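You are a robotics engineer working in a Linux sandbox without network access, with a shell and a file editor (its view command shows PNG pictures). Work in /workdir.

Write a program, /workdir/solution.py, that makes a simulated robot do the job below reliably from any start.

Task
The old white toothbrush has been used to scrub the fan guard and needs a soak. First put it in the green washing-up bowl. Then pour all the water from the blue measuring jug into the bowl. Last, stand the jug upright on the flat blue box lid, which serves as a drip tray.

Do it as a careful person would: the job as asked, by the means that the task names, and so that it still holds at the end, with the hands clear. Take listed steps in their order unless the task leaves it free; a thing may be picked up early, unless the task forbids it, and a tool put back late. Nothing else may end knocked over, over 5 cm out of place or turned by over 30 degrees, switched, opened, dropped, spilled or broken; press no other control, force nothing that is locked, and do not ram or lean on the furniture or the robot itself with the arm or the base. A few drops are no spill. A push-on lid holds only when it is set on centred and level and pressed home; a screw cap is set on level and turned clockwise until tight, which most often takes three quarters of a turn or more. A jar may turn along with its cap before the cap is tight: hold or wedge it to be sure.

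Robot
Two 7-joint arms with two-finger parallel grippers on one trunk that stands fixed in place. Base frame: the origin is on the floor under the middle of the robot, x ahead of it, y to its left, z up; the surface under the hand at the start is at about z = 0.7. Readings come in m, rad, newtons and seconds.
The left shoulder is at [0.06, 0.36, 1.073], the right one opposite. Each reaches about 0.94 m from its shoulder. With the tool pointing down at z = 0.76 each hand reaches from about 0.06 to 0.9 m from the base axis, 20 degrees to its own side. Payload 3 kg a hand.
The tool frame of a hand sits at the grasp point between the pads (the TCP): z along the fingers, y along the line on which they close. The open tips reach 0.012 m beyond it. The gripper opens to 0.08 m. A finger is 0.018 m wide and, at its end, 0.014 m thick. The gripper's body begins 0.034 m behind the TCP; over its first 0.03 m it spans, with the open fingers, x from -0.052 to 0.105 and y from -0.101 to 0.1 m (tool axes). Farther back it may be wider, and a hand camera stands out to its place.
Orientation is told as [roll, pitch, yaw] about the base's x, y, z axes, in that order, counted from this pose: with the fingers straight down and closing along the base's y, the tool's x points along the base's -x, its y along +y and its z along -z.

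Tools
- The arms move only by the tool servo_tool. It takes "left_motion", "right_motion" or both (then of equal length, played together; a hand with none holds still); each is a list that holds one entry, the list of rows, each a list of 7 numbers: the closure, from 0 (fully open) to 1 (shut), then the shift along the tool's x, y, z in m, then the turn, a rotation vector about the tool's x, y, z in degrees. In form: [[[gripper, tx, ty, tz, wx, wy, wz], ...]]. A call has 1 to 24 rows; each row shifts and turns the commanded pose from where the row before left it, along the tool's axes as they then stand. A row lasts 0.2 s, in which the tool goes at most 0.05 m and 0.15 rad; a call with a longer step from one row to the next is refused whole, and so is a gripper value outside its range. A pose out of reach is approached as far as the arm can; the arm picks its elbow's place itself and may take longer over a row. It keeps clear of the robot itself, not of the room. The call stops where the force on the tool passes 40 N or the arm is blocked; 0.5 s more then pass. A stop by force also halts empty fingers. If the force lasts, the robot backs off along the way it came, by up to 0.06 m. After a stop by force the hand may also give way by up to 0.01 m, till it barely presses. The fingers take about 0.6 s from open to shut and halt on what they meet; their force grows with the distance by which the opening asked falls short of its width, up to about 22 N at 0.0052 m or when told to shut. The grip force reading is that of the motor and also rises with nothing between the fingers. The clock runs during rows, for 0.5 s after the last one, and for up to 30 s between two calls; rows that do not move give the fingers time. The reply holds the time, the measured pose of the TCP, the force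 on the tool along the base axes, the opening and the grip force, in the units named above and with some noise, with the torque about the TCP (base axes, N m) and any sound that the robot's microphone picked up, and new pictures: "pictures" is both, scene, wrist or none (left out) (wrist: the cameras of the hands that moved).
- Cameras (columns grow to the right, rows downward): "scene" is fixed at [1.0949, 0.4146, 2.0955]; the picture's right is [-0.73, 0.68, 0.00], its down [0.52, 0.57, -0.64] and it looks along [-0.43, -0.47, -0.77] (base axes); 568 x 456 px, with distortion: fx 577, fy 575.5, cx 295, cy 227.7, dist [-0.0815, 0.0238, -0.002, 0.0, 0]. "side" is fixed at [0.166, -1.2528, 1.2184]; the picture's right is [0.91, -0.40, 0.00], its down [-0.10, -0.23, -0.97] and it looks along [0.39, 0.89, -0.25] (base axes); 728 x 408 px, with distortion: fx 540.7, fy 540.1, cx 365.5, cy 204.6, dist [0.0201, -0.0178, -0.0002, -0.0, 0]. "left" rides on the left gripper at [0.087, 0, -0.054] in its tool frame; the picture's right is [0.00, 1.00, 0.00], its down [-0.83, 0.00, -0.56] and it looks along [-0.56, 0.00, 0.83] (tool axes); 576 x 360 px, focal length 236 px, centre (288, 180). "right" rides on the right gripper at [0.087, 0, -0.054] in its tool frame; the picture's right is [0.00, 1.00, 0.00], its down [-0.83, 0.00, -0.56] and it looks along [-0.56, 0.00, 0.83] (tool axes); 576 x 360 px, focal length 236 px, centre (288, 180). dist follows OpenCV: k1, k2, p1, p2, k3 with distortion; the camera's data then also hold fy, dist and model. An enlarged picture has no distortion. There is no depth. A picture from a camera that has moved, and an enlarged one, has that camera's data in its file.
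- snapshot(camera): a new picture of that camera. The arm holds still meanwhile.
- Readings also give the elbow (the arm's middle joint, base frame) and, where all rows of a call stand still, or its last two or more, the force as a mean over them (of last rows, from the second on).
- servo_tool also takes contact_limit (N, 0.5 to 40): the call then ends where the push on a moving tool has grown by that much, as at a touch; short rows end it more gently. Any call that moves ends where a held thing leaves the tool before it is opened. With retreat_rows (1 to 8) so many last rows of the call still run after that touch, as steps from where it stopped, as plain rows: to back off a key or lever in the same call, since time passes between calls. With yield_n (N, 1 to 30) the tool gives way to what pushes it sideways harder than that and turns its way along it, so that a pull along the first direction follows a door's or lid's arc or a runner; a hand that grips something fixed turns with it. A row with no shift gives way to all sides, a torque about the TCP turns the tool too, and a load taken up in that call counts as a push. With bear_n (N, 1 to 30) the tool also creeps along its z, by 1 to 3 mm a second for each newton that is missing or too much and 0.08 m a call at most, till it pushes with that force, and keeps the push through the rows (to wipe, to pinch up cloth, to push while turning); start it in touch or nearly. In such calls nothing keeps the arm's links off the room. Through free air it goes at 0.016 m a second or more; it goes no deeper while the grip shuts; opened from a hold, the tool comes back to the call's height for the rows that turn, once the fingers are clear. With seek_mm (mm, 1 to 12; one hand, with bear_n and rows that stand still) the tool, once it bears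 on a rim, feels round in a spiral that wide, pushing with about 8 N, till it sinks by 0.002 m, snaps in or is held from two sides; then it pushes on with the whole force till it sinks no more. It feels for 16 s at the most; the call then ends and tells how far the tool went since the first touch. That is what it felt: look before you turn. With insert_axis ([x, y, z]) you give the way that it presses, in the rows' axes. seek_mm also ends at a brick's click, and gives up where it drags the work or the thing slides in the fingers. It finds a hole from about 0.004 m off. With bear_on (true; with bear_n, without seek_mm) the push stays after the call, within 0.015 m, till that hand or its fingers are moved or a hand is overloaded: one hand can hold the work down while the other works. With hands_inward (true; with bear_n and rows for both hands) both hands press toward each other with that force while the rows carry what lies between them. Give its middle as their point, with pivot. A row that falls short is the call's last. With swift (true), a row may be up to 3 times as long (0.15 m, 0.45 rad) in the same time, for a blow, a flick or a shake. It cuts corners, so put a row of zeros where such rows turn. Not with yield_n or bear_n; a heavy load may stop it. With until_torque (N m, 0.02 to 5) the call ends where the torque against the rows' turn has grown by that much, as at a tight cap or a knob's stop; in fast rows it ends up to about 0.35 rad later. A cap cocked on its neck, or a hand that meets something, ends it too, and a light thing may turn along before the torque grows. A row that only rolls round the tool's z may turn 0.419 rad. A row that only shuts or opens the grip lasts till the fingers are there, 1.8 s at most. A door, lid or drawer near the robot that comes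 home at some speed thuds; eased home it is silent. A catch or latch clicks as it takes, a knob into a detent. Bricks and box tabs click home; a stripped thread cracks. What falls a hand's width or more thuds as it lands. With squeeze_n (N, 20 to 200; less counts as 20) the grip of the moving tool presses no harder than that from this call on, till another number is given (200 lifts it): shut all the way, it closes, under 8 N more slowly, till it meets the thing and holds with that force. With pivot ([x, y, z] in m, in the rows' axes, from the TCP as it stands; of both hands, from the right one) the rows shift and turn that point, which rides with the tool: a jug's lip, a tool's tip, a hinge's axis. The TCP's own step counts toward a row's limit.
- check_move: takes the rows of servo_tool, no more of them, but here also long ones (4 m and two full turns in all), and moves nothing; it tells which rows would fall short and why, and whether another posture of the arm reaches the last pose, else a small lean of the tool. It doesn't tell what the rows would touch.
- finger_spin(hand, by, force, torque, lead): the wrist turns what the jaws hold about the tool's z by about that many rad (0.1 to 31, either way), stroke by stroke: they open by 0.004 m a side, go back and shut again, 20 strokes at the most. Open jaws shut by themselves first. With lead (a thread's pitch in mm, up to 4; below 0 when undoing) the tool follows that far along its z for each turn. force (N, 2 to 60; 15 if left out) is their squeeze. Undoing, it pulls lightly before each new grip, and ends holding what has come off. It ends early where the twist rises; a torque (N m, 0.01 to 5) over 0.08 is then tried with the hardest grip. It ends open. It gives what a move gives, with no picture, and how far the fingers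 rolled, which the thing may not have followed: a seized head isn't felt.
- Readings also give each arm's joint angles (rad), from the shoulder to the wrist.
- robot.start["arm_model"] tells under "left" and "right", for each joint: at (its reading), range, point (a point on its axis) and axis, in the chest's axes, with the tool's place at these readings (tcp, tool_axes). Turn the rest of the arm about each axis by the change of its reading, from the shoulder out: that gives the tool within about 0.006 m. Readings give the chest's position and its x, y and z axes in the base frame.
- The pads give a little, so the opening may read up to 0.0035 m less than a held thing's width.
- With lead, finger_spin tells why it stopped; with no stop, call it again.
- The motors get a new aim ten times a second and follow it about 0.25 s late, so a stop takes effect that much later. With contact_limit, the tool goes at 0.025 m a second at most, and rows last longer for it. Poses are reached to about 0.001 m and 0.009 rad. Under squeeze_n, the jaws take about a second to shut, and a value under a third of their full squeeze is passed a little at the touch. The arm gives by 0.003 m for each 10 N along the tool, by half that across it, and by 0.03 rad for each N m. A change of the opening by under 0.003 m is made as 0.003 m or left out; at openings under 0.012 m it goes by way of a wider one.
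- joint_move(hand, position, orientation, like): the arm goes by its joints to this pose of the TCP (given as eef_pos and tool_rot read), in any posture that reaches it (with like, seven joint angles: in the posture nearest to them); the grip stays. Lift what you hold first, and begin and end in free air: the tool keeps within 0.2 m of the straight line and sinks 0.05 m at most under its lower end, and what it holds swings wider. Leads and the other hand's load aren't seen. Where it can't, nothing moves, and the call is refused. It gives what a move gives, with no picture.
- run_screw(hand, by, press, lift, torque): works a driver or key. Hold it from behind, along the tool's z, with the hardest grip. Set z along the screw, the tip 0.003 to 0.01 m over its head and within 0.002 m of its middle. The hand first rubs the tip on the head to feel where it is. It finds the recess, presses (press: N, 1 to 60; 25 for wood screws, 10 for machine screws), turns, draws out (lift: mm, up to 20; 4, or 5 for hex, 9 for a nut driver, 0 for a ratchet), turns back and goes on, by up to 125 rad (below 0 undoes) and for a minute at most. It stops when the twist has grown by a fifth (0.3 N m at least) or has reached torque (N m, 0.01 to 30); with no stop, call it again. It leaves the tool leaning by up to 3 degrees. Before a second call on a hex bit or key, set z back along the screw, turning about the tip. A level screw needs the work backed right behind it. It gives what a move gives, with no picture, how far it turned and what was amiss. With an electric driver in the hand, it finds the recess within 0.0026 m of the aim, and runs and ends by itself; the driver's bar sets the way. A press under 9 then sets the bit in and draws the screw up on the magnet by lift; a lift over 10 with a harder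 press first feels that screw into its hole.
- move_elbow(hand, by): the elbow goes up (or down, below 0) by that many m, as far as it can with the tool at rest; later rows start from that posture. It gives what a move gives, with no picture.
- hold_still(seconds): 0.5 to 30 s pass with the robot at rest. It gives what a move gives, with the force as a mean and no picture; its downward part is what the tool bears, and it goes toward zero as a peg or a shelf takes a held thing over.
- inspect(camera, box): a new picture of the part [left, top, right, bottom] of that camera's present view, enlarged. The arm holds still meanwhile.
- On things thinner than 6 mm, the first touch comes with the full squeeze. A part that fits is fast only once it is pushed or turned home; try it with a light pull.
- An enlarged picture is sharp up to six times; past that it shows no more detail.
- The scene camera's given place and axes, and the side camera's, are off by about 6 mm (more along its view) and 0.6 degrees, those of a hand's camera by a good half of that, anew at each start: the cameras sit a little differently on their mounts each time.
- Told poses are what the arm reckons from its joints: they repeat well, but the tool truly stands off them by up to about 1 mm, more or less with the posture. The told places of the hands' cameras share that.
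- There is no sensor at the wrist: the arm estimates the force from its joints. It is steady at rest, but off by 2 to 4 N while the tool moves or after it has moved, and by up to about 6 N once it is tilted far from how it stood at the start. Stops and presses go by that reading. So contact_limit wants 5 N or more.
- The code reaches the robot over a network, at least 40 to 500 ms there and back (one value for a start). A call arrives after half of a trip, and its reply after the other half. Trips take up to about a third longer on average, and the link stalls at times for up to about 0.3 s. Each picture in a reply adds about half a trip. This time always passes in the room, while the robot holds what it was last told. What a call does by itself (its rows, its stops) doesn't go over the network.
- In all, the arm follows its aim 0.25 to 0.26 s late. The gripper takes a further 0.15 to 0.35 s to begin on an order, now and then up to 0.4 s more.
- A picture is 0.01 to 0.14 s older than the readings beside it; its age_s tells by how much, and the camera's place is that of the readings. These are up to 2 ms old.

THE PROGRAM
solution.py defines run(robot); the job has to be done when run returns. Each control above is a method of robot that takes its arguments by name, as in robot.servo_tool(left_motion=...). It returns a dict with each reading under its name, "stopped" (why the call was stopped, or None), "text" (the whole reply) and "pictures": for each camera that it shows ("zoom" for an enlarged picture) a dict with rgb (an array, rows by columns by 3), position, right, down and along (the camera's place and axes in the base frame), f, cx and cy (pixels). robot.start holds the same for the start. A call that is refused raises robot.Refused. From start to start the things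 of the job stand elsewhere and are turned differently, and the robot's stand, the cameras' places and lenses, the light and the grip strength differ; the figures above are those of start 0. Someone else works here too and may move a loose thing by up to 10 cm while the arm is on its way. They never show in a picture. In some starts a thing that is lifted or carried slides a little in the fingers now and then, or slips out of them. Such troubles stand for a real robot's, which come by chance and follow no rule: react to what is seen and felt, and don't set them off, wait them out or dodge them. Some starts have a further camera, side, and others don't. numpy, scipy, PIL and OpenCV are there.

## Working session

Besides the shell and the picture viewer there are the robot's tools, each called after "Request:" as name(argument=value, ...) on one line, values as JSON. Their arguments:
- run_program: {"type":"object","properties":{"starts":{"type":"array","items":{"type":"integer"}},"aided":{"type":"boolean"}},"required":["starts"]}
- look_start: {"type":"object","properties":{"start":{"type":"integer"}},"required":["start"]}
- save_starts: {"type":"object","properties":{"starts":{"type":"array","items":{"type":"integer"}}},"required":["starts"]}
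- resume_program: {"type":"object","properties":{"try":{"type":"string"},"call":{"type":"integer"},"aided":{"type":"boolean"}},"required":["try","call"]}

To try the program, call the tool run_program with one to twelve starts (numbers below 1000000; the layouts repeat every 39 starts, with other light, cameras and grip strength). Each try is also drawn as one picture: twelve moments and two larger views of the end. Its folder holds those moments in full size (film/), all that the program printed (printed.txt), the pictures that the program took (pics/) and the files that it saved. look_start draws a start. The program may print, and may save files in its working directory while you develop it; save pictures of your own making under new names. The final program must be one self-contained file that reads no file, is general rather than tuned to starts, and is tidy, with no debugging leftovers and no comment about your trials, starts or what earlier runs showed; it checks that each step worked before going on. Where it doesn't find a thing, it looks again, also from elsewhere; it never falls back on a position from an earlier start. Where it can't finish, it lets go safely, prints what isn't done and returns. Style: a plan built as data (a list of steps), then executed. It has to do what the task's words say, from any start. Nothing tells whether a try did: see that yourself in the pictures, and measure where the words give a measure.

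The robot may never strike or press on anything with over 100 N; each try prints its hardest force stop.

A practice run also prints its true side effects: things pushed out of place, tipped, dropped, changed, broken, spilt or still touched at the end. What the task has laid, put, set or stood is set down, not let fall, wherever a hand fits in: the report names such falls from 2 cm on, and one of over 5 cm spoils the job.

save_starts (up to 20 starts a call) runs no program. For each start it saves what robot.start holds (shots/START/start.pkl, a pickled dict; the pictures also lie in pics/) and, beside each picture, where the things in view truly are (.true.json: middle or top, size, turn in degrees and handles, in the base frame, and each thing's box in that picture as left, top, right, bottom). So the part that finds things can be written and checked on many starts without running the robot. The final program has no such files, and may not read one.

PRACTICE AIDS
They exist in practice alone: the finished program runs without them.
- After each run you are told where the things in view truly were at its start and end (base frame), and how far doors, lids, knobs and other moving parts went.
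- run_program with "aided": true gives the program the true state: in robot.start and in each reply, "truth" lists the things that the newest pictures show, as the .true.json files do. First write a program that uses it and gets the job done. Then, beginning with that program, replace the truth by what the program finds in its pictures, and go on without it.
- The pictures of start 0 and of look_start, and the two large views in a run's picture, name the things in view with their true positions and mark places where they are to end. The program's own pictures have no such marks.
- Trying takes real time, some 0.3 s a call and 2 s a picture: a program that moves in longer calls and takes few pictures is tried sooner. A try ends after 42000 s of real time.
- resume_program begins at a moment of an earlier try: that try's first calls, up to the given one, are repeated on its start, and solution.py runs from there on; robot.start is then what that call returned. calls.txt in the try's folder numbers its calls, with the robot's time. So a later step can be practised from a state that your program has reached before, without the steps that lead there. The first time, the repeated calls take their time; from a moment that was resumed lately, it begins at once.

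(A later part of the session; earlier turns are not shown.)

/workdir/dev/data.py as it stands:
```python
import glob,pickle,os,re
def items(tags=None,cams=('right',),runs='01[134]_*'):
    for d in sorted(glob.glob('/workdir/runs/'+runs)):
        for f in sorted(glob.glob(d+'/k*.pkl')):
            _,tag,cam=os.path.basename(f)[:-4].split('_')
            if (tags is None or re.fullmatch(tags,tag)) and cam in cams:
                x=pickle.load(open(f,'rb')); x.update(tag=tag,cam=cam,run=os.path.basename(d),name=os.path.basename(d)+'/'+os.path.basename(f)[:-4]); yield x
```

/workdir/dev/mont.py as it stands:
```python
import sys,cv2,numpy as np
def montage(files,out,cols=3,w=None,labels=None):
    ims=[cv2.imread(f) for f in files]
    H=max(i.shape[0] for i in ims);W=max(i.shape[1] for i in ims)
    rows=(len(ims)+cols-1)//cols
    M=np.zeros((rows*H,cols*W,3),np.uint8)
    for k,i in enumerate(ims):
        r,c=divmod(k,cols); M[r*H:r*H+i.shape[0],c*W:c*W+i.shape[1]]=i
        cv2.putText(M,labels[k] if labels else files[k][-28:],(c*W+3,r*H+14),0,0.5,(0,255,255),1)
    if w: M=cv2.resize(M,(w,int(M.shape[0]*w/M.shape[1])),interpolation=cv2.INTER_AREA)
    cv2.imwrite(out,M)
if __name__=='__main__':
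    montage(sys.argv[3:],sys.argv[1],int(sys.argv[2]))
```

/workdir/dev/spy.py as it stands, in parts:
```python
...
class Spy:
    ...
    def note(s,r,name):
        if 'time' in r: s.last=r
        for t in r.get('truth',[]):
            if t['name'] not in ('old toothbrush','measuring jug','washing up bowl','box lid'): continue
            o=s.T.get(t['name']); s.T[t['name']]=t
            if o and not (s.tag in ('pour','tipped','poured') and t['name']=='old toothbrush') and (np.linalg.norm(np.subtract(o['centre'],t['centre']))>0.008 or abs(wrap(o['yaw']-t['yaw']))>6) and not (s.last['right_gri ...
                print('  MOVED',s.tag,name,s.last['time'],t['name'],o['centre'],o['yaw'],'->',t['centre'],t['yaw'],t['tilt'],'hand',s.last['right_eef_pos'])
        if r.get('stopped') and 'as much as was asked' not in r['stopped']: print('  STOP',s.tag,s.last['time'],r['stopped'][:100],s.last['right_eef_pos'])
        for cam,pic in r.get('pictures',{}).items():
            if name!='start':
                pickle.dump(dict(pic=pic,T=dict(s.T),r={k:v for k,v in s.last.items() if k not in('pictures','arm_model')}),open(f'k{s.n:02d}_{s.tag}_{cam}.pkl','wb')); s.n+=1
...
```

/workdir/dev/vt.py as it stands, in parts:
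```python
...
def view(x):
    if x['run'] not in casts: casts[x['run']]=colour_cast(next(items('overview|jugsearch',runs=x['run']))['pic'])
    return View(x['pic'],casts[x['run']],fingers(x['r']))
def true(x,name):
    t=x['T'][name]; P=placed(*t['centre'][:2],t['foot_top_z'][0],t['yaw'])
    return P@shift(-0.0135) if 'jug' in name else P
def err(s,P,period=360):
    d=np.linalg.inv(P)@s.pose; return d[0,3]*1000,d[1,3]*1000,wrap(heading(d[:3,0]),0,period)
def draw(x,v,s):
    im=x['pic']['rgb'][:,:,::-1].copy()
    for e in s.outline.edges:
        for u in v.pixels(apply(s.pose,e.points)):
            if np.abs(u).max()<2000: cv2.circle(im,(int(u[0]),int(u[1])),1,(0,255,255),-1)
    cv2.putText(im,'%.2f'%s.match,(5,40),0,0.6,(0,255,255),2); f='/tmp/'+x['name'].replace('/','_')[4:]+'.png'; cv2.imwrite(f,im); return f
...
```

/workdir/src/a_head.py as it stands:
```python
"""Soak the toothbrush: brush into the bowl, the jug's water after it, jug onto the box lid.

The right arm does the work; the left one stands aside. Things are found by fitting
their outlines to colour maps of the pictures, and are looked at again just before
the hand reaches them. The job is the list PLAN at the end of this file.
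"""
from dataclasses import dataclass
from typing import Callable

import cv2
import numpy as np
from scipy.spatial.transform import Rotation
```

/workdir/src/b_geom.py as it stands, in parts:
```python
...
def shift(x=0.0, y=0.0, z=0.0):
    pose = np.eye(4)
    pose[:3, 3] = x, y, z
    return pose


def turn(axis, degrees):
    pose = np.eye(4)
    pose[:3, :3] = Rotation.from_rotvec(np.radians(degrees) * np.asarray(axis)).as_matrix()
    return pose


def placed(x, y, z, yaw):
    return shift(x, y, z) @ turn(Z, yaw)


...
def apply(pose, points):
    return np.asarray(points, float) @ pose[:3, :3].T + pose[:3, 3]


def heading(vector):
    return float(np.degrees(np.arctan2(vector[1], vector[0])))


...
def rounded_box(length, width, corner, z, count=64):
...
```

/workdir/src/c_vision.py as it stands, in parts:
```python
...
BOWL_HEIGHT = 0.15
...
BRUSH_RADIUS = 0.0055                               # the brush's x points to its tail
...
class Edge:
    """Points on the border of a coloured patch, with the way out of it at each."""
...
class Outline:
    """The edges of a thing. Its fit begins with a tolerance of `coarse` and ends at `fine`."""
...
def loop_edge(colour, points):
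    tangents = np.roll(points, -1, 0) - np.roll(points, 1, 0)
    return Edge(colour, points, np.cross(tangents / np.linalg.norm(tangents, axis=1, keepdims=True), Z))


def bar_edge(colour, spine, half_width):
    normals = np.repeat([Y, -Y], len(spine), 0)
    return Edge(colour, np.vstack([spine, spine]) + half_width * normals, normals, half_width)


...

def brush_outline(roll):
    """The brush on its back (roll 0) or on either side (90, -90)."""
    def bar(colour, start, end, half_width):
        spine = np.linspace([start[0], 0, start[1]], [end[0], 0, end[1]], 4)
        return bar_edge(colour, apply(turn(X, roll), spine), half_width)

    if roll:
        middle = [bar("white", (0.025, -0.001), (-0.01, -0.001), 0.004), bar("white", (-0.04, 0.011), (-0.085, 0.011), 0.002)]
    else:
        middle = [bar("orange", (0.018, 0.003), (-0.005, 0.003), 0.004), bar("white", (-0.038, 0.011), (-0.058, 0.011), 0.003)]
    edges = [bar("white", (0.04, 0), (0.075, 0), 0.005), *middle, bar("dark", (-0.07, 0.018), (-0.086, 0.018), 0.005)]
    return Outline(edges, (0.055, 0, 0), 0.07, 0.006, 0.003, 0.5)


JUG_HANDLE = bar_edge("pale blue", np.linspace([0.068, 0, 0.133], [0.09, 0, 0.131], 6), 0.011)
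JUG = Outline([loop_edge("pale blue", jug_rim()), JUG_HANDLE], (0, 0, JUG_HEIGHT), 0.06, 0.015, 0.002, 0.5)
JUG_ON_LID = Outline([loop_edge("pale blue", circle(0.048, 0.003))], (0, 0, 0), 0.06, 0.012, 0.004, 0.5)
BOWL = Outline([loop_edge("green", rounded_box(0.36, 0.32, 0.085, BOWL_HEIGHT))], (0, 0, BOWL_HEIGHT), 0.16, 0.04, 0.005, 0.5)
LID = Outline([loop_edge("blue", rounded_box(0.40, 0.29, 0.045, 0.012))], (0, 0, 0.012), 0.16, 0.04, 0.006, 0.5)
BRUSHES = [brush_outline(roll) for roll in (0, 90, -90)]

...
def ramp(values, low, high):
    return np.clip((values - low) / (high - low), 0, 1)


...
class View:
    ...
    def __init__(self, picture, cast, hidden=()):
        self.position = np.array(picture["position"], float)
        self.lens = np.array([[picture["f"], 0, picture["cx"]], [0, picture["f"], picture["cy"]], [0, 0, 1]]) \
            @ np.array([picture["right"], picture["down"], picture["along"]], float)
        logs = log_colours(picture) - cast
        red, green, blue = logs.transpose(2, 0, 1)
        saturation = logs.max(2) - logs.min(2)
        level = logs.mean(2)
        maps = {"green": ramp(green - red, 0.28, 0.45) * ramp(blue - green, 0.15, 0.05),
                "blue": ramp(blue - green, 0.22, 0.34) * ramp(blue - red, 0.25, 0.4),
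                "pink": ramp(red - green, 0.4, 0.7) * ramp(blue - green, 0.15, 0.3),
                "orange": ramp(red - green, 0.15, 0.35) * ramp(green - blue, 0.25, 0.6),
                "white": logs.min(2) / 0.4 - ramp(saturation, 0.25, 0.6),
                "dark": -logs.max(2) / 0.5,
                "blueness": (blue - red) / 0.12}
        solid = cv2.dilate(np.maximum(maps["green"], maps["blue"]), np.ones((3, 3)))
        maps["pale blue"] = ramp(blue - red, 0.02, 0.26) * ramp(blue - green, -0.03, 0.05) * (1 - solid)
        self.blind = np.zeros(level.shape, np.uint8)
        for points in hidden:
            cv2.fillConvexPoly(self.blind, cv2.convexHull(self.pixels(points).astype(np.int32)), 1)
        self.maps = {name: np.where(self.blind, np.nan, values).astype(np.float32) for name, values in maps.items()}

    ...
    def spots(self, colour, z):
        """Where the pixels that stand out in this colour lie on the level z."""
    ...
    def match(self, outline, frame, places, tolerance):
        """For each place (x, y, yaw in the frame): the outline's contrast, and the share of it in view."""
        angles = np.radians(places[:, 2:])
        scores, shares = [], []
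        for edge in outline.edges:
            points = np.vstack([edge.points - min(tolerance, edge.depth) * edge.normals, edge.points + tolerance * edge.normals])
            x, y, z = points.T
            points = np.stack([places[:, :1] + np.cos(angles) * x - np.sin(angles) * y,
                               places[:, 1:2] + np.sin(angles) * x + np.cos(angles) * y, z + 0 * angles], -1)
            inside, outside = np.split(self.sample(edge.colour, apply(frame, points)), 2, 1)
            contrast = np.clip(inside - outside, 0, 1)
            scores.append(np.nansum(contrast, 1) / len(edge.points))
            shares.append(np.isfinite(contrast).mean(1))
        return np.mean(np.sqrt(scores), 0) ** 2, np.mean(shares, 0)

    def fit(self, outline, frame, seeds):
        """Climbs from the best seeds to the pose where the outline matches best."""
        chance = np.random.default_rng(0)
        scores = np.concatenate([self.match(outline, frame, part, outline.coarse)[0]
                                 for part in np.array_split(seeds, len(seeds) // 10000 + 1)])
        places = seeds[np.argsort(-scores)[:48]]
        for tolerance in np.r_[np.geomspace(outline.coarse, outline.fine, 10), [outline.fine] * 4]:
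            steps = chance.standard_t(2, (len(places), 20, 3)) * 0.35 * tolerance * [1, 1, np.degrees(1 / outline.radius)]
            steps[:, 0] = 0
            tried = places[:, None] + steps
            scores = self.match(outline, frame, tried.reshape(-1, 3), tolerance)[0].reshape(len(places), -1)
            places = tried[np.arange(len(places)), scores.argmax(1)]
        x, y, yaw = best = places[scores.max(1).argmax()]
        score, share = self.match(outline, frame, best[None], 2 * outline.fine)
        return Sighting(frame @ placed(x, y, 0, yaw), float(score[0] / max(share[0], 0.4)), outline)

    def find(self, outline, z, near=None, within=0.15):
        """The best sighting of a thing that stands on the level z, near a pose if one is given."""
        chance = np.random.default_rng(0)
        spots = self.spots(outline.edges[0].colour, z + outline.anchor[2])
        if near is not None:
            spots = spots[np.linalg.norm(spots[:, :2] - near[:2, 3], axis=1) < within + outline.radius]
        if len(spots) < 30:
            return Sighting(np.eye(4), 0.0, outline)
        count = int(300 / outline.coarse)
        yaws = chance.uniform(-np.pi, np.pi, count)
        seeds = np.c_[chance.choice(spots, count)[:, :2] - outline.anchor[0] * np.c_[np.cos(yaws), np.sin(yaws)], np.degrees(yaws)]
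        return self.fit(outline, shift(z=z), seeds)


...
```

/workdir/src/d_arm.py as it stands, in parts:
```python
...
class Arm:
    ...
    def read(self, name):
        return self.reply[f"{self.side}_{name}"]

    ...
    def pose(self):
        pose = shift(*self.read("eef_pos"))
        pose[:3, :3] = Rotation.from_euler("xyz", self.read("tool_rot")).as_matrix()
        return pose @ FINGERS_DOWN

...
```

View /workdir/dev/m1.png

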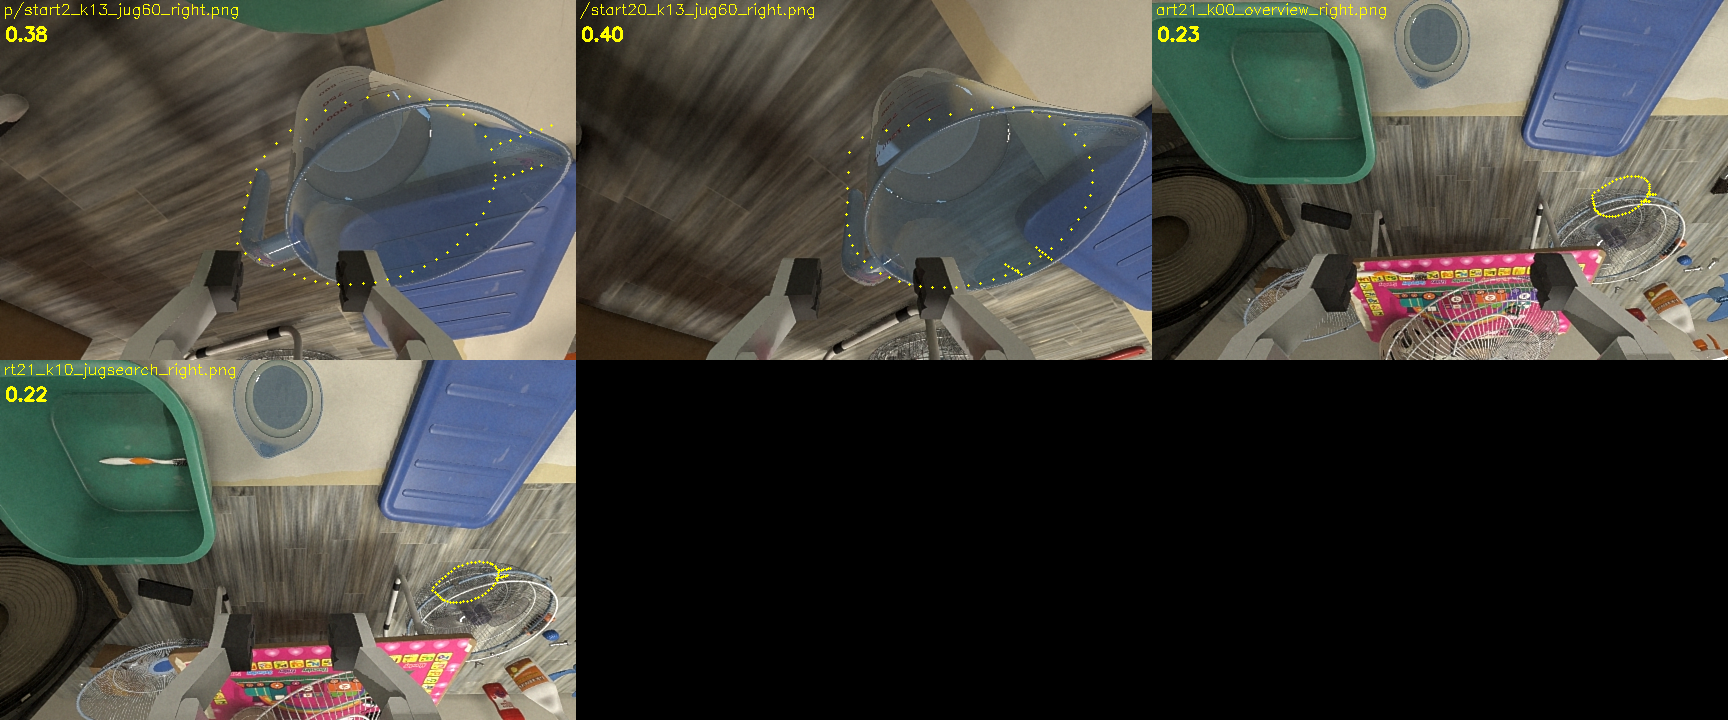

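```bash
cd /workdir; python dev/vt.py bowl 'bowl93|overbowl' >/dev/null; cp dev/m1.png dev/m2.png
```

```text
(no output)
```

View /workdir/dev/m2.png

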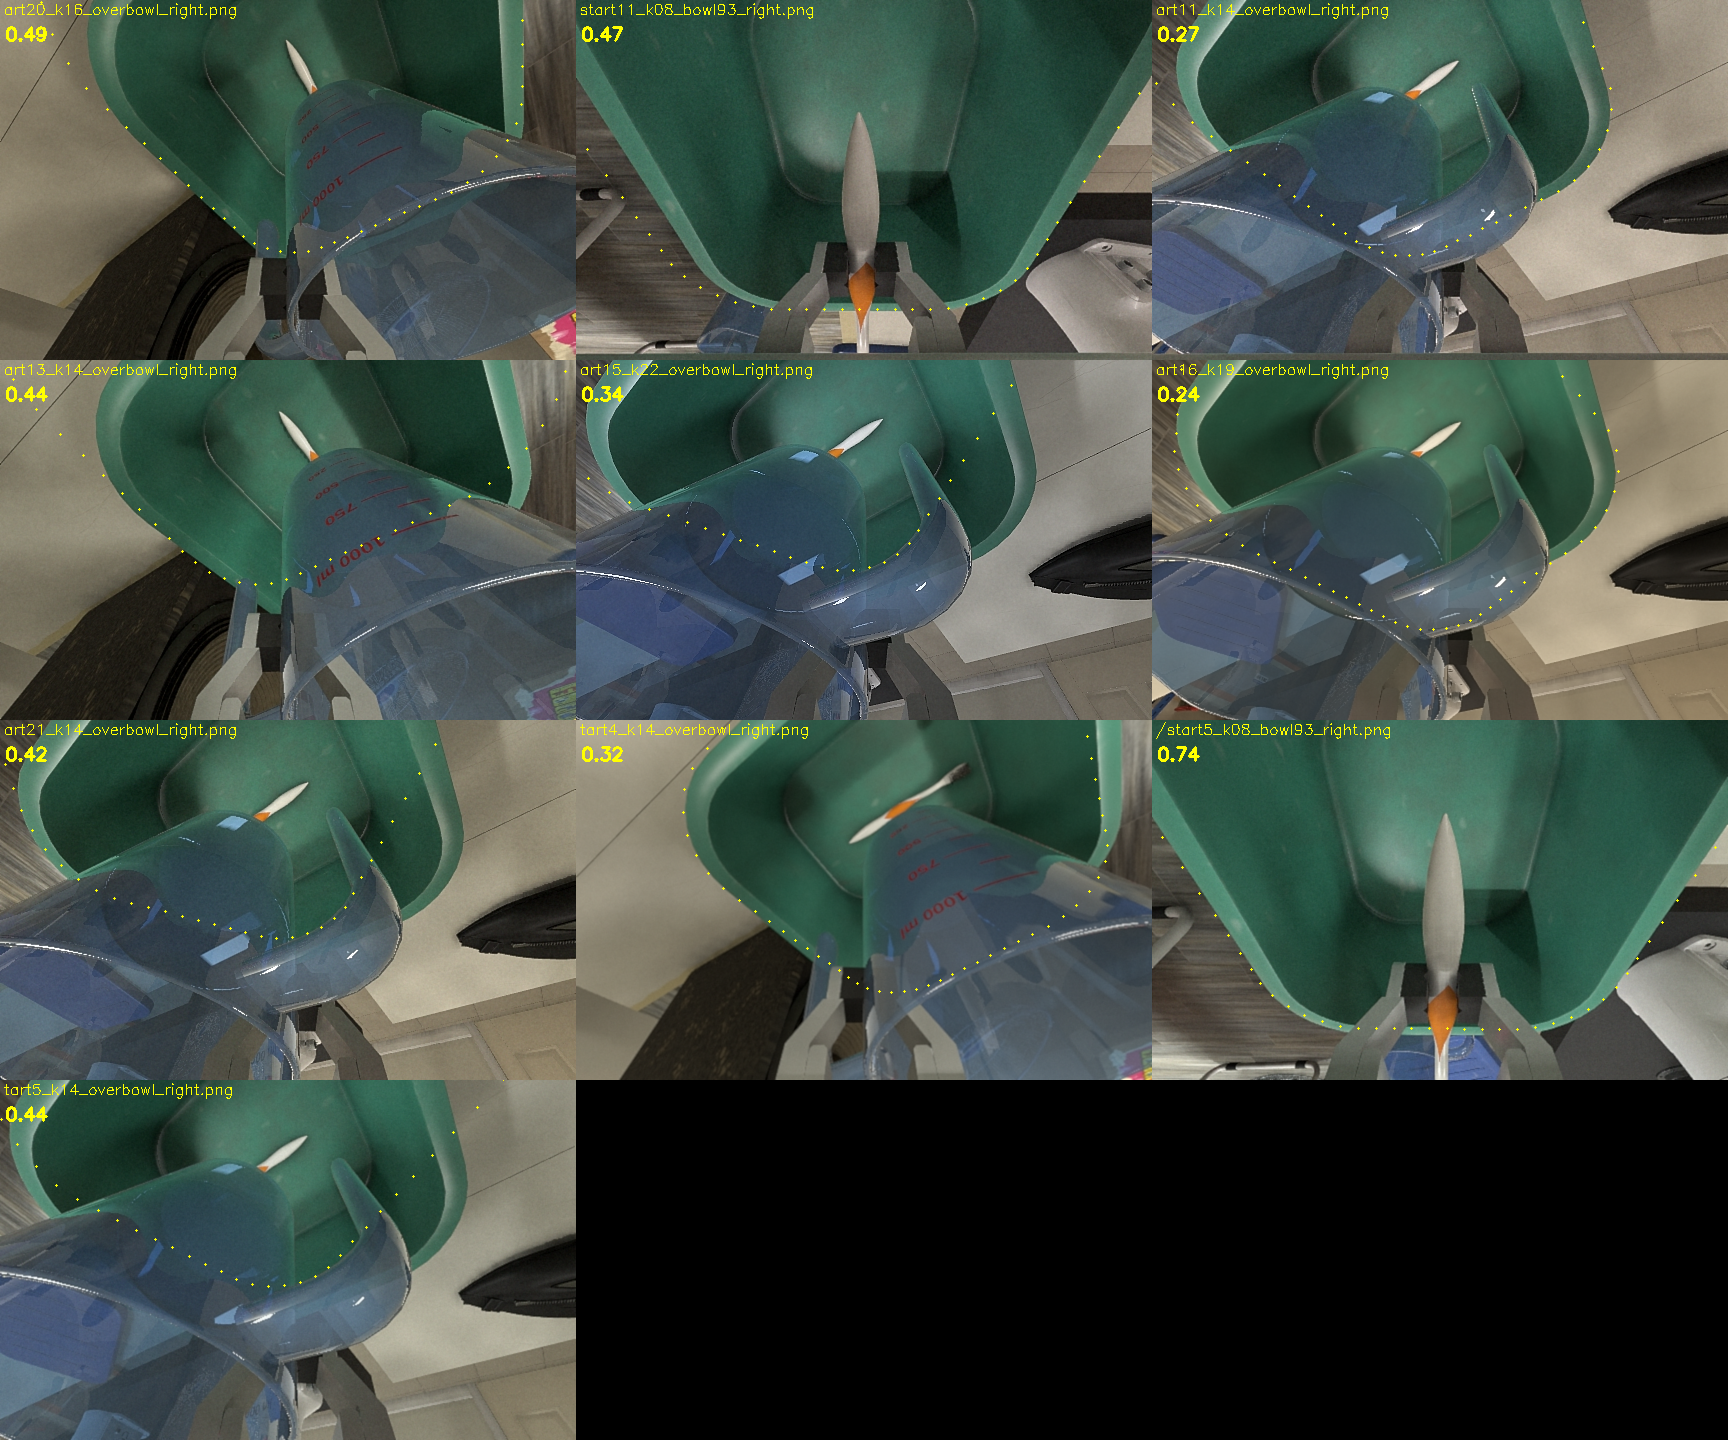

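```bash
cd /workdir; cat > dev/t.py <<'E'
from vt import *
xs=[(x,view(x)) for x in items('overview|bowl112|bowl93|jugsearch',runs='01[34]_*')]
for z,c in ((0.15,0.085),(0.144,0.085),(0.14,0.085),(0.136,0.085),(0.14,0.075)):
    O=Outline([loop_edge("green", rounded_box(0.36, 0.32, c, z))], (0, 0, BOWL_HEIGHT), 0.16, 0.02, 0.004, 0.5); R={}
    for x,v in xs:
        P=true(x,'washing up bowl'); s=v.fit(O,shift(z=0.7),np.tile([P[0,3],P[1,3],heading(P[:3,0])],(8,1))); R.setdefault(x['tag'],[]).append((*err(s,P,180),s.match))
    print(z,c,*['%s %s %.2f |'%(k,np.sqrt((np.array(r)[:,:3]**2).mean(0)).round(1),np.mean(np.array(r)[:,3])) for k,r in R.items()])
E
cd dev; python t.py; cd ..; cat > dev/vb.py <<'E'
from vt import *
from mont import montage
bad=[];res={}
def bp(x):
    t=x['T']['old toothbrush']; return placed(*t['centre'][:2],t['foot_top_z'][0]+0.0055,t['yaw']),t
for x in items(sys.argv[1],runs=sys.argv[2] if len(sys.argv)>2 else '01[134]_*'):
    try: v=view(x)
    except StopIteration: continue
    P,t=bp(x); t0=time.time()
    zs=(0.704,) if x['tag'] in('inbowl','jugsearch') else (0.95,0.70)
    S=[(v.find(O,z+BRUSH_RADIUS),z,k) for z in zs for k,O in enumerate(BRUSHES)]
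    S.sort(key=lambda s:-s[0].match); s,z,k=S[0]; e=err(s,P)
    far=max([q[0].match for q in S if np.linalg.norm(q[0].pose[:3,3]-P[:3,3])>0.03]+[0])
    res.setdefault(x['tag'],[]).append((*e,s.match,far,time.time()-t0))
    if abs(e[0])>10 or abs(e[1])>6 or abs(e[2])>4 or far>s.match-0.15: print(x['name'],np.round(e,1),z,k,t['tilt'],round(s.match,2),round(far,2)); bad.append(draw(x,v,s))
for k,r in res.items():
    r=np.array(r); print(k,len(r),'med',np.median(r[:,:3],0).round(1),'rms',np.sqrt((r[:,:3]**2).mean(0)).round(1),'max',np.abs(r[:,:3]).max(0).round(1),'match',np.sort(r[:,3]).round(2)[[0,1,len(r)//2,-1]],'far',np.sort(r[:,4]).round(2)[-3:],'t %.2f'%r[:,5].mean())
if bad: montage(bad[:12],'/workdir/dev/m1.png',3)
E
python dev/vb.py 'tbsearch|tb100|tb4.|inbowl'
```

```text
0.15 0.085 overview [6.9 4.5 1. ] 0.86 | bowl112 [5.5 2.6 0.9] 0.83 | bowl93 [11.6  6.1  1.8] 0.63 | jugsearch [6.  3.5 0.9] 0.87 |
0.144 0.085 overview [6.3 6.1 1.2] 0.87 | bowl112 [4.2 2.7 0.8] 0.81 | bowl93 [7.2 5.  1. ] 0.74 | jugsearch [5.5 5.1 1.3] 0.86 |
0.14 0.085 overview [7.4 8.7 1.4] 0.87 | bowl112 [6.3 4.  1.1] 0.76 | bowl93 [10.6  8.8  1.2] 0.67 | jugsearch [5.9 8.  1.3] 0.82 |
0.136 0.085 overview [ 8.8 11.7  1.6] 0.80 | bowl112 [9.4 5.8 1. ] 0.67 | bowl93 [17.4 12.2  1.4] 0.60 | jugsearch [6.7 9.8 1.2] 0.74 |
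0.14 0.075 overview [7.  8.  1.4] 0.88 | bowl112 [5.  4.2 0.8] 0.79 | bowl93 [6.6 9.  1. ] 0.67 | jugsearch [7.5 7.7 0.9] 0.80 |
011_start0/k00_tbsearch_right [1.7 2.4 1.1] 0.95 0 0 0.97 0.83
011_start0/k02_tb100_right [-1.2  4.2  0.3] 0.95 0 0 0.97 0.86
011_start0/k03_tb45_right [-124.9   20.4  177.2] 0.95 2 0 0.88 0.88
011_start1/k00_tbsearch_right [3.6 4.1 0.1] 0.95 0 0 1.0 0.88
011_start1/k02_tb100_right [-4.2  3.5 -1. ] 0.95 0 0 0.99 0.85
011_start1/k03_tb45_right [-3.6  4.  -0.2] 0.95 0 0 0.94 0.91
011_start1/k09_inbowl_right [19.9  7.6 -5.5] 0.704 1 0 0.78 0
011_start10/k00_tbsearch_right [ 2.1 -1.  -0.3] 0.95 0 0 0.97 0.97
011_start10/k03_tb45_right [-1.3  0.2  0.1] 0.95 0 0 0.96 0.91
011_start10/k09_inbowl_right [-16.9  -2.2 176.3] 0.704 1 0 0.85 0.76
011_start14/k00_tbsearch_right [-5.4  2.1  0.3] 0.95 0 0 0.96 0.9
011_start14/k02_tb100_right [ 2.6 -0.9  1.2] 0.95 0 0 0.95 0.9
011_start14/k03_tb45_right [-412.2  334.2  173.9] 0.7 1 0 0.92 0.92
011_start14/k09_inbowl_right [-20.4  -3.8 175.4] 0.704 1 0 0.8 0
011_start3/k00_tbsearch_right [ 2.4 -0.7 -0.9] 0.95 0 0 0.97 0.89
011_start3/k02_tb100_right [-3.6  1.3  0.1] 0.95 0 0 0.97 0.85
011_start3/k03_tb45_right [-4.9  1.3 -0.2] 0.95 0 0 0.94 0.92
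011_start7/k00_tbsearch_right [4.4 3.4 0.6] 0.95 0 0 0.98 0.93
011_start7/k02_tb100_right [0.8 0.3 0.2] 0.95 0 0 0.96 0.83
011_start7/k03_tb45_right [-324.1  344.4    4.3] 0.7 2 0 0.92 0.92
011_start7/k09_inbowl_right [-16.5  -2.  174.9] 0.704 1 0 0.83 0.79
013_start2/k03_tbsearch_right [-1.4 -0.7  0. ] 0.95 0 0 1.0 0.89
013_start2/k04_tb100_right [-0.3  0.  -1.3] 0.95 0 0 1.0 0.99
013_start2/k05_tb40_right [-0.4 -0.1 -1. ] 0.95 0 0 0.95 0.91
013_start20/k03_tbsearch_right [-3.4  0.6 -0. ] 0.95 0 0 0.96 0.89
013_start20/k04_tb100_right [-2.6 -0.9  0.1] 0.95 0 0 0.96 0.9
013_start20/k05_tb40_right [-436.4  343.3  173.7] 0.7 1 0 0.93 0.93
013_start20/k10_inbowl_right [-331.1  513.7  118. ] 0.704 1 0 1.0 1.0
014_start11/k03_tbsearch_right [ 1.5 -2.4  0.1] 0.95 0 0 0.97 0.84
014_start11/k05_tb40_right [10.1  1.   0.2] 0.95 0 0 0.95 0.93
014_start12/k05_tb40_right [-327.3  330.8    3.7] 0.7 2 0 0.89 0.89
014_start12/k09_inbowl_right [24.2  3.7 -4.9] 0.704 1 0 0.82 0.73
014_start13/k03_tbsearch_right [2.  3.6 0.7] 0.95 0 0 0.99 0.86
014_start13/k04_tb100_right [1.  2.  0.8] 0.95 0 0 0.96 0.9
014_start13/k05_tb40_right [-370.7  345.3  173.8] 0.7 1 0 0.89 0.89
014_start13/k09_inbowl_right [-4.3  1.9 -1. ] 0.704 0 0 0.9 0.82
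014_start15/k03_tbsearch_right [-1.1 -1.1  0.5] 0.95 0 0 0.99 0.88
014_start15/k05_tb40_right [ 7.6  2.  -1.8] 0.95 0 0 0.89 0.86
014_start15/k07_tbsearch_right [-0.8 -1.8  0.8] 0.95 0 0 0.97 0.86
014_start15/k09_tb100_right [-659.3  849.6  138.3] 0.7 1 0 0.98 0.98
014_start15/k10_tb40_right [-370.3  329.7    8.8] 0.7 2 0 0.93 0.93
014_start16/k03_tbsearch_right [-0.7 -4.9  0.7] 0.95 0 0 0.98 0.9
014_start16/k04_tb100_right [ 6.7 -1.8  0.4] 0.95 0 0 0.97 0.85
014_start16/k05_tb40_right [-334.2  328.   174.4] 0.7 1 0 0.91 0.91
014_start16/k07_tbsearch_right [-1.5 -3.8  1.3] 0.95 0 0 0.93 0.81
014_start16/k10_tb40_right [-326.5  338.6    5.3] 0.7 2 0 0.91 0.91
014_start16/k14_inbowl_right [ 0.9 -1.3 -2. ] 0.704 0 0 0.91 0.79
014_start21/k03_tbsearch_right [1.3 1.  1.1] 0.95 0 0 0.97 0.82
014_start21/k05_tb40_right [-5.7 -0.3 -0.1] 0.95 0 0 0.95 0.87
014_start22/k03_tbsearch_right [-1.2  0.6  0.7] 0.95 0 0 0.98 0.93
014_start22/k04_tb100_right [0.3 1.8 0.1] 0.95 0 0 0.96 0.95
014_start22/k05_tb40_right [-341.8  351.2    4.1] 0.7 2 0 0.93 0.93
014_start22/k09_inbowl_right [-3.1  3.2 -1.8] 0.704 0 0 0.9 0.86
014_start4/k04_tb100_right [ 2.1 -2.1  0. ] 0.95 0 0 0.99 0.85
014_start4/k05_tb40_right [ 3.  -2.5  0.3] 0.95 0 0 0.97 0.92
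014_start4/k09_inbowl_right [-25.6  -4.5 176. ] 0.704 1 0 0.86 0
014_start5/k03_tbsearch_right [ 1.6 -5.   0.2] 0.95 0 0 0.99 0.85
014_start5/k04_tb100_right [ 3.2 -1.3 -0.5] 0.95 0 0 0.99 0.86
014_start5/k05_tb40_right [ 5.1 -1.5 -0.1] 0.95 0 0 0.93 0.9
014_start5/k09_inbowl_right [-0.4 -1.6  0. ] 0.704 0 0 0.89 0.78
014_start8/k04_tb100_right [ 6.2 -4.6 -0.3] 0.95 0 0 0.99 0.91
014_start8/k05_tb40_right [ 3.7 -3.6  0.2] 0.95 0 0 0.94 0.93
014_start8/k07_tbsearch_right [-727.   902.5  -76. ] 0.7 2 90 0.93 0.93
tbsearch 21 med [-0.8 -0.7  0.2] rms [158.7 197.   16.6] max [727.  902.5  76. ] match [0.93 0.93 0.98 1.  ] far [0.93 0.93 0.97] t 2.33
tb100 21 med [1.  0.3 0.1] rms [143.9 185.4  30.2] max [659.3 849.6 138.3] match [0.95 0.96 0.98 1.  ] far [0.95 0.98 0.99] t 2.21
tb45 6 med [-64.9  12.2   2.2] rms [220.1 196.1 101.4] max [412.2 344.4 177.2] match [0.88 0.92 0.94 0.96] far [0.92 0.92 0.92] t 2.57
inbowl 17 med [-3.1  0.7  1.1] rms [ 81.3 124.6  89.9] max [331.1 513.7 176.3] match [0.78 0.8  0.87 1.  ] far [0.82 0.86 1.  ] t 1.07
tb40 14 med [-166.1  165.     2. ] rms [254.6 239.2  80.6] max [436.4 351.2 174.4] match [0.89 0.89 0.93 0.97] far [0.93 0.93 0.93] t 2.24
```

```bash
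cd /workdir; python dev/mont.py dev/m1.png 3 /tmp/start0_k03_tb45_right.png /tmp/start14_k03_tb45_right.png /tmp/start20_k10_inbowl_right.png /tmp/start15_k09_tb100_right.png /tmp/start8_k07_tbsearch_right.png /tmp/start4_k09_inbowl_right.png /tmp/start1_k00_tbsearch_right.png /tmp/start1_k09_inbowl_right.png /tmp/start22_k04_tb100_right.png
```

```text
(no output)
```

View /workdir/dev/m1.png

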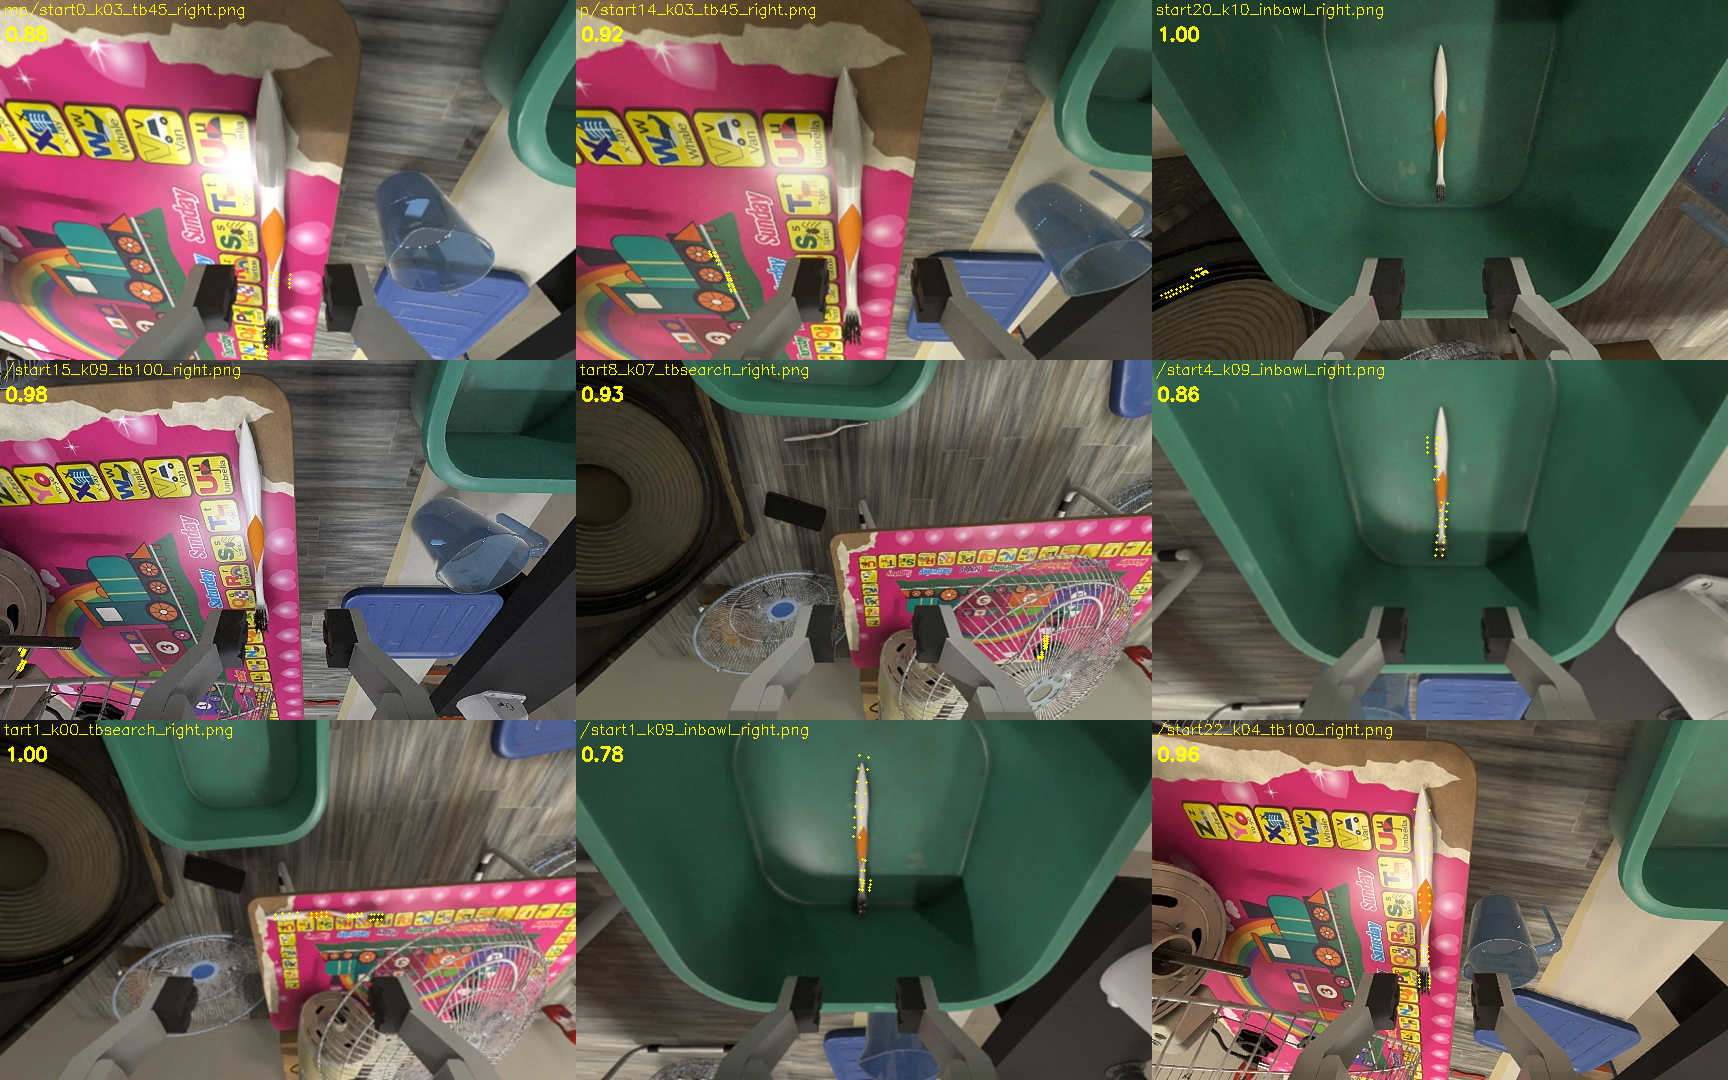

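```bash
cd /workdir; python - <<'E'
s=open('src/c_vision.py').read()
s=s.replace("+ half_width * normals, normals, half_width)","+ half_width * normals, normals, half_width / 2)")
a=s.index('def brush_outline'); b=s.index('JUG_HANDLE =')
s=s[:a]+'''def brush_outline(roll):
    """The brush on its back (roll 0) or on either side (90, -90)."""
    def bar(colour, start, end, half_width):
        spine = np.linspace([start[0], 0, start[1]], [end[0], 0, end[1]], 4)
        return bar_edge(colour, apply(turn(X, roll), spine), half_width)

    def ends(colour, x, z):
        return Edge(colour, apply(turn(X, roll), [[x[0], 0, z], [x[1], 0, z]]), np.array([2 * X, -2 * X]))

    edges = [bar("white", (0.04, 0), (0.075, 0), 0.0055), bar("dark", (-0.07, 0.018), (-0.086, 0.018), 0.0055)]
    if roll:
        edges += [bar("white", (0.025, -0.001), (-0.01, -0.001), 0.004), bar("white", (-0.04, 0.011), (-0.085, 0.011), 0.002),
                  ends("dark", (-0.065, -0.092), 0.018)]
    else:
        edges += [bar("orange", (0.018, 0.003), (-0.003, 0.003), 0.005), bar("white", (-0.038, 0.011), (-0.058, 0.011), 0.003),
                  ends("orange", (0.028, -0.02), 0.005)]
    return Outline(edges, (0.055, 0, 0), 0.07, 0.005, 0.003, 0.5)


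'''+s[b:]
s=s.replace('"white": logs.min(2) / 0.4 - ramp(saturation, 0.25, 0.6)','"white": logs.min(2) / 0.5 - ramp(saturation, 0.25, 0.6)')
s=s.replace('''                "dark": -logs.max(2) / 0.5,\n''','')
s=s.replace('''        solid = cv2''','''        maps["dark"] = -logs.max(2) / 0.5 - maps["green"]\n        solid = cv2''')
s=s.replace("return np.mean(np.sqrt(scores), 0) ** 2, np.mean(shares, 0)","return np.exp(np.log(np.add(scores, 0.03)).mean(0)) - 0.03, np.mean(shares, 0)")
s=s.replace("score, share = self.match(outline, frame, best[None], 2 * outline.fine)","score, share = self.match(outline, frame, best[None], 1.5 * outline.fine)")
s=s.replace("max(share[0], 0.4)","(max(share[0], 0.4) if outline.radius > 0.1 else 1)")
s=s.replace("0.085, BOWL_HEIGHT))]","0.085, BOWL_HEIGHT - 0.004))]")
s=s.replace("        if near is not None:\n            spots","        spots = spots[(np.abs(spots[:, :2] - [0.6, -0.2]) < [0.45, 0.7]).all(1)]\n        if near is not None:\n            spots")
open('src/c_vision.py','w').write(s)
E
python dev/vb.py 'tbsearch|tb100|tb4.|inbowl'
```

```text
011_start0/k00_tbsearch_right [1.  2.3 0.7] 0.95 0 0 0.86 0.75
011_start0/k03_tb45_right [-3.3  4.3 -0.5] 0.95 0 0 0.86 0.77
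011_start14/k00_tbsearch_right [-2.   1.4  0.4] 0.95 0 0 0.92 0.82
011_start7/k00_tbsearch_right [3.1 3.3 0.2] 0.95 0 0 0.96 0.82
013_start20/k03_tbsearch_right [1.1 0.4 0.4] 0.95 0 0 0.95 0.85
013_start20/k04_tb100_right [ 1.3 -1.3  0.2] 0.95 0 0 0.85 0.71
014_start11/k03_tbsearch_right [ 1.2 -2.4 -0.2] 0.95 0 0 0.97 0.82
014_start15/k03_tbsearch_right [ 5.1 -2.2  0.3] 0.95 0 0 0.97 0.92
014_start15/k04_tb100_right [4.5 1.6 0.1] 0.95 0 0 0.83 0.74
014_start16/k03_tbsearch_right [-4.  -5.2  0.5] 0.95 0 0 0.87 0.81
014_start16/k07_tbsearch_right [-5.8 -3.9  1. ] 0.95 0 0 0.83 0.69
014_start22/k05_tb40_right [-3.6  3.1 -0.7] 0.95 0 0 0.9 0.75
014_start8/k07_tbsearch_right [10.2 12.5  0. ] 0.7 1 90 0.87 0.71
tbsearch 21 med [ 1.2 -0.7  0.1] rms [3.9 3.8 0.7] max [10.2 12.5  1.9] match [0.83 0.86 0.95 0.99] far [0.82 0.85 0.92] t 2.95
tb100 21 med [ 1.8  0.8 -0.2] rms [3.4 2.3 0.6] max [7.  5.1 1.4] match [0.83 0.84 0.97 1.  ] far [0.71 0.73 0.74] t 3.23
tb45 6 med [-3.1  1.9 -0.8] rms [3.  2.8 0.8] max [4.8 4.5 1.1] match [0.86 0.9  0.95 0.97] far [0.75 0.77 0.78] t 2.94
inbowl 17 med [ 0.1  0.9 -0.3] rms [2.6 2.2 1.2] max [6.6 4.6 2.6] match [0.89 0.9  0.99 1.  ] far [0. 0. 0.] t 1.64
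tb40 14 med [ 5.  -0.3 -0.4] rms [5.4 2.1 0.6] max [8.9 4.9 1.1] match [0.87 0.89 0.91 0.98] far [0.74 0.75 0.79] t 2.99
```

```bash
cd /workdir; cat > dev/t.py <<'E'
from vt import *
from mont import montage
out=[]
for x in items('tbsearch|tb100',runs='01[134]_*'):
    v=view(x); t=x['T']['old toothbrush']; c=np.array(t['centre'])
    S=[(v.find(O,z+BRUSH_RADIUS),z,k) for z in (0.95,0.7) for k,O in enumerate(BRUSHES)]
    print(x['name'],' '.join('%.2f%s'%(s.match,'*' if np.linalg.norm(s.pose[:3,3]-c)<0.03 else ' ') for s,z,k in S))
    F=[q for q in S if np.linalg.norm(q[0].pose[:3,3]-c)>0.03]; s=max(F,key=lambda q:q[0].match)[0]
    out.append((s.match,draw(x,v,s)))
out.sort(reverse=True); montage([f for _,f in out[:9]],'/workdir/dev/m1.png',3)
E
cd dev; python t.py
```

```text
011_start0/k00_tbsearch_right 0.86* 0.66  0.75  0.37  0.61  0.47 
011_start0/k02_tb100_right 0.98* 0.68  0.65  0.64  0.61  0.63 
011_start1/k00_tbsearch_right 0.94* 0.76  0.87* 0.62  0.67  0.58 
011_start1/k02_tb100_right 0.98* 0.71  0.66  0.62  0.62  0.59 
011_start10/k00_tbsearch_right 0.99* 0.76* 0.86* 0.64  0.76  0.82 
011_start10/k02_tb100_right 0.98* 0.70* 0.66  0.60  0.62  0.66 
011_start14/k00_tbsearch_right 0.92* 0.74  0.82  0.61  0.66  0.56 
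011_start14/k02_tb100_right 0.84* 0.45  0.55* 0.64  0.59  0.60 
011_start3/k00_tbsearch_right 0.99* 0.78* 0.78  0.63  0.71  0.76 
011_start3/k02_tb100_right 0.99* 0.44  0.64  0.59  0.69  0.63 
011_start7/k00_tbsearch_right 0.96* 0.82  0.77  0.40  0.69  0.57 
011_start7/k02_tb100_right 0.98* 0.72* 0.62  0.64  0.68  0.73 
013_start2/k03_tbsearch_right 0.95* 0.76  0.90* 0.66  0.77  0.79 
013_start2/k04_tb100_right 0.99* 0.64* 0.63* 0.60  0.64  0.71 
013_start20/k03_tbsearch_right 0.95* 0.83  0.85  0.64  0.65  0.53 
013_start20/k04_tb100_right 0.85* 0.64  0.61  0.60  0.69  0.71 
014_start11/k03_tbsearch_right 0.97* 0.82  0.87* 0.65  0.75  0.77 
014_start11/k04_tb100_right 0.97* 0.73* 0.64* 0.59  0.63  0.65 
014_start12/k03_tbsearch_right 0.92* 0.70  0.86* 0.40  0.67  0.56 
014_start12/k04_tb100_right 0.95* 0.71* 0.69  0.62  0.63  0.64 
014_start13/k03_tbsearch_right 0.92* 0.70  0.86* 0.42  0.61  0.60 
014_start13/k04_tb100_right 0.96* 0.51* 0.63* 0.61  0.60  0.67 
014_start15/k03_tbsearch_right 0.97* 0.78  0.92  0.68  0.71  0.72 
014_start15/k04_tb100_right 0.83* 0.67  0.61* 0.60  0.60  0.74 
014_start15/k07_tbsearch_right 0.97* 0.69  0.82* 0.62  0.69  0.60 
014_start15/k09_tb100_right 0.84* 0.65  0.55  0.61  0.63  0.59 
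014_start16/k03_tbsearch_right 0.87* 0.81  0.85* 0.43  0.64  0.59 
014_start16/k04_tb100_right 0.95* 0.71  0.68  0.64  0.62  0.68 
014_start16/k07_tbsearch_right 0.83* 0.68  0.76* 0.49  0.69  0.59 
014_start16/k09_tb100_right 1.00* 0.70  0.69  0.65  0.66  0.65 
014_start21/k03_tbsearch_right 0.98* 0.65  0.89* 0.62  0.74  0.64 
014_start21/k04_tb100_right 0.99* 0.66  0.65  0.61  0.62  0.66 
014_start22/k03_tbsearch_right 0.94* 0.79  0.82* 0.46  0.69  0.64 
014_start22/k04_tb100_right 0.96* 0.69* 0.69  0.62  0.66  0.69 
014_start4/k03_tbsearch_right 0.92* 0.72  0.87* 0.60  0.67  0.61 
014_start4/k04_tb100_right 0.97* 0.67* 0.64  0.59  0.63  0.63 
014_start5/k03_tbsearch_right 0.98* 0.78* 0.86* 0.63  0.71  0.73 
014_start5/k04_tb100_right 0.98* 0.68* 0.67  0.62  0.63  0.63 
014_start8/k03_tbsearch_right 0.96* 0.76* 0.88* 0.59  0.70  0.63 
014_start8/k04_tb100_right 0.98* 0.68* 0.63* 0.59  0.67  0.66 
014_start8/k07_tbsearch_right 0.40  0.71  0.68  0.36  0.87* 0.58 
014_start8/k09_tb100_right 0.00  0.00  0.00  0.35* 0.96* 0.63*
```

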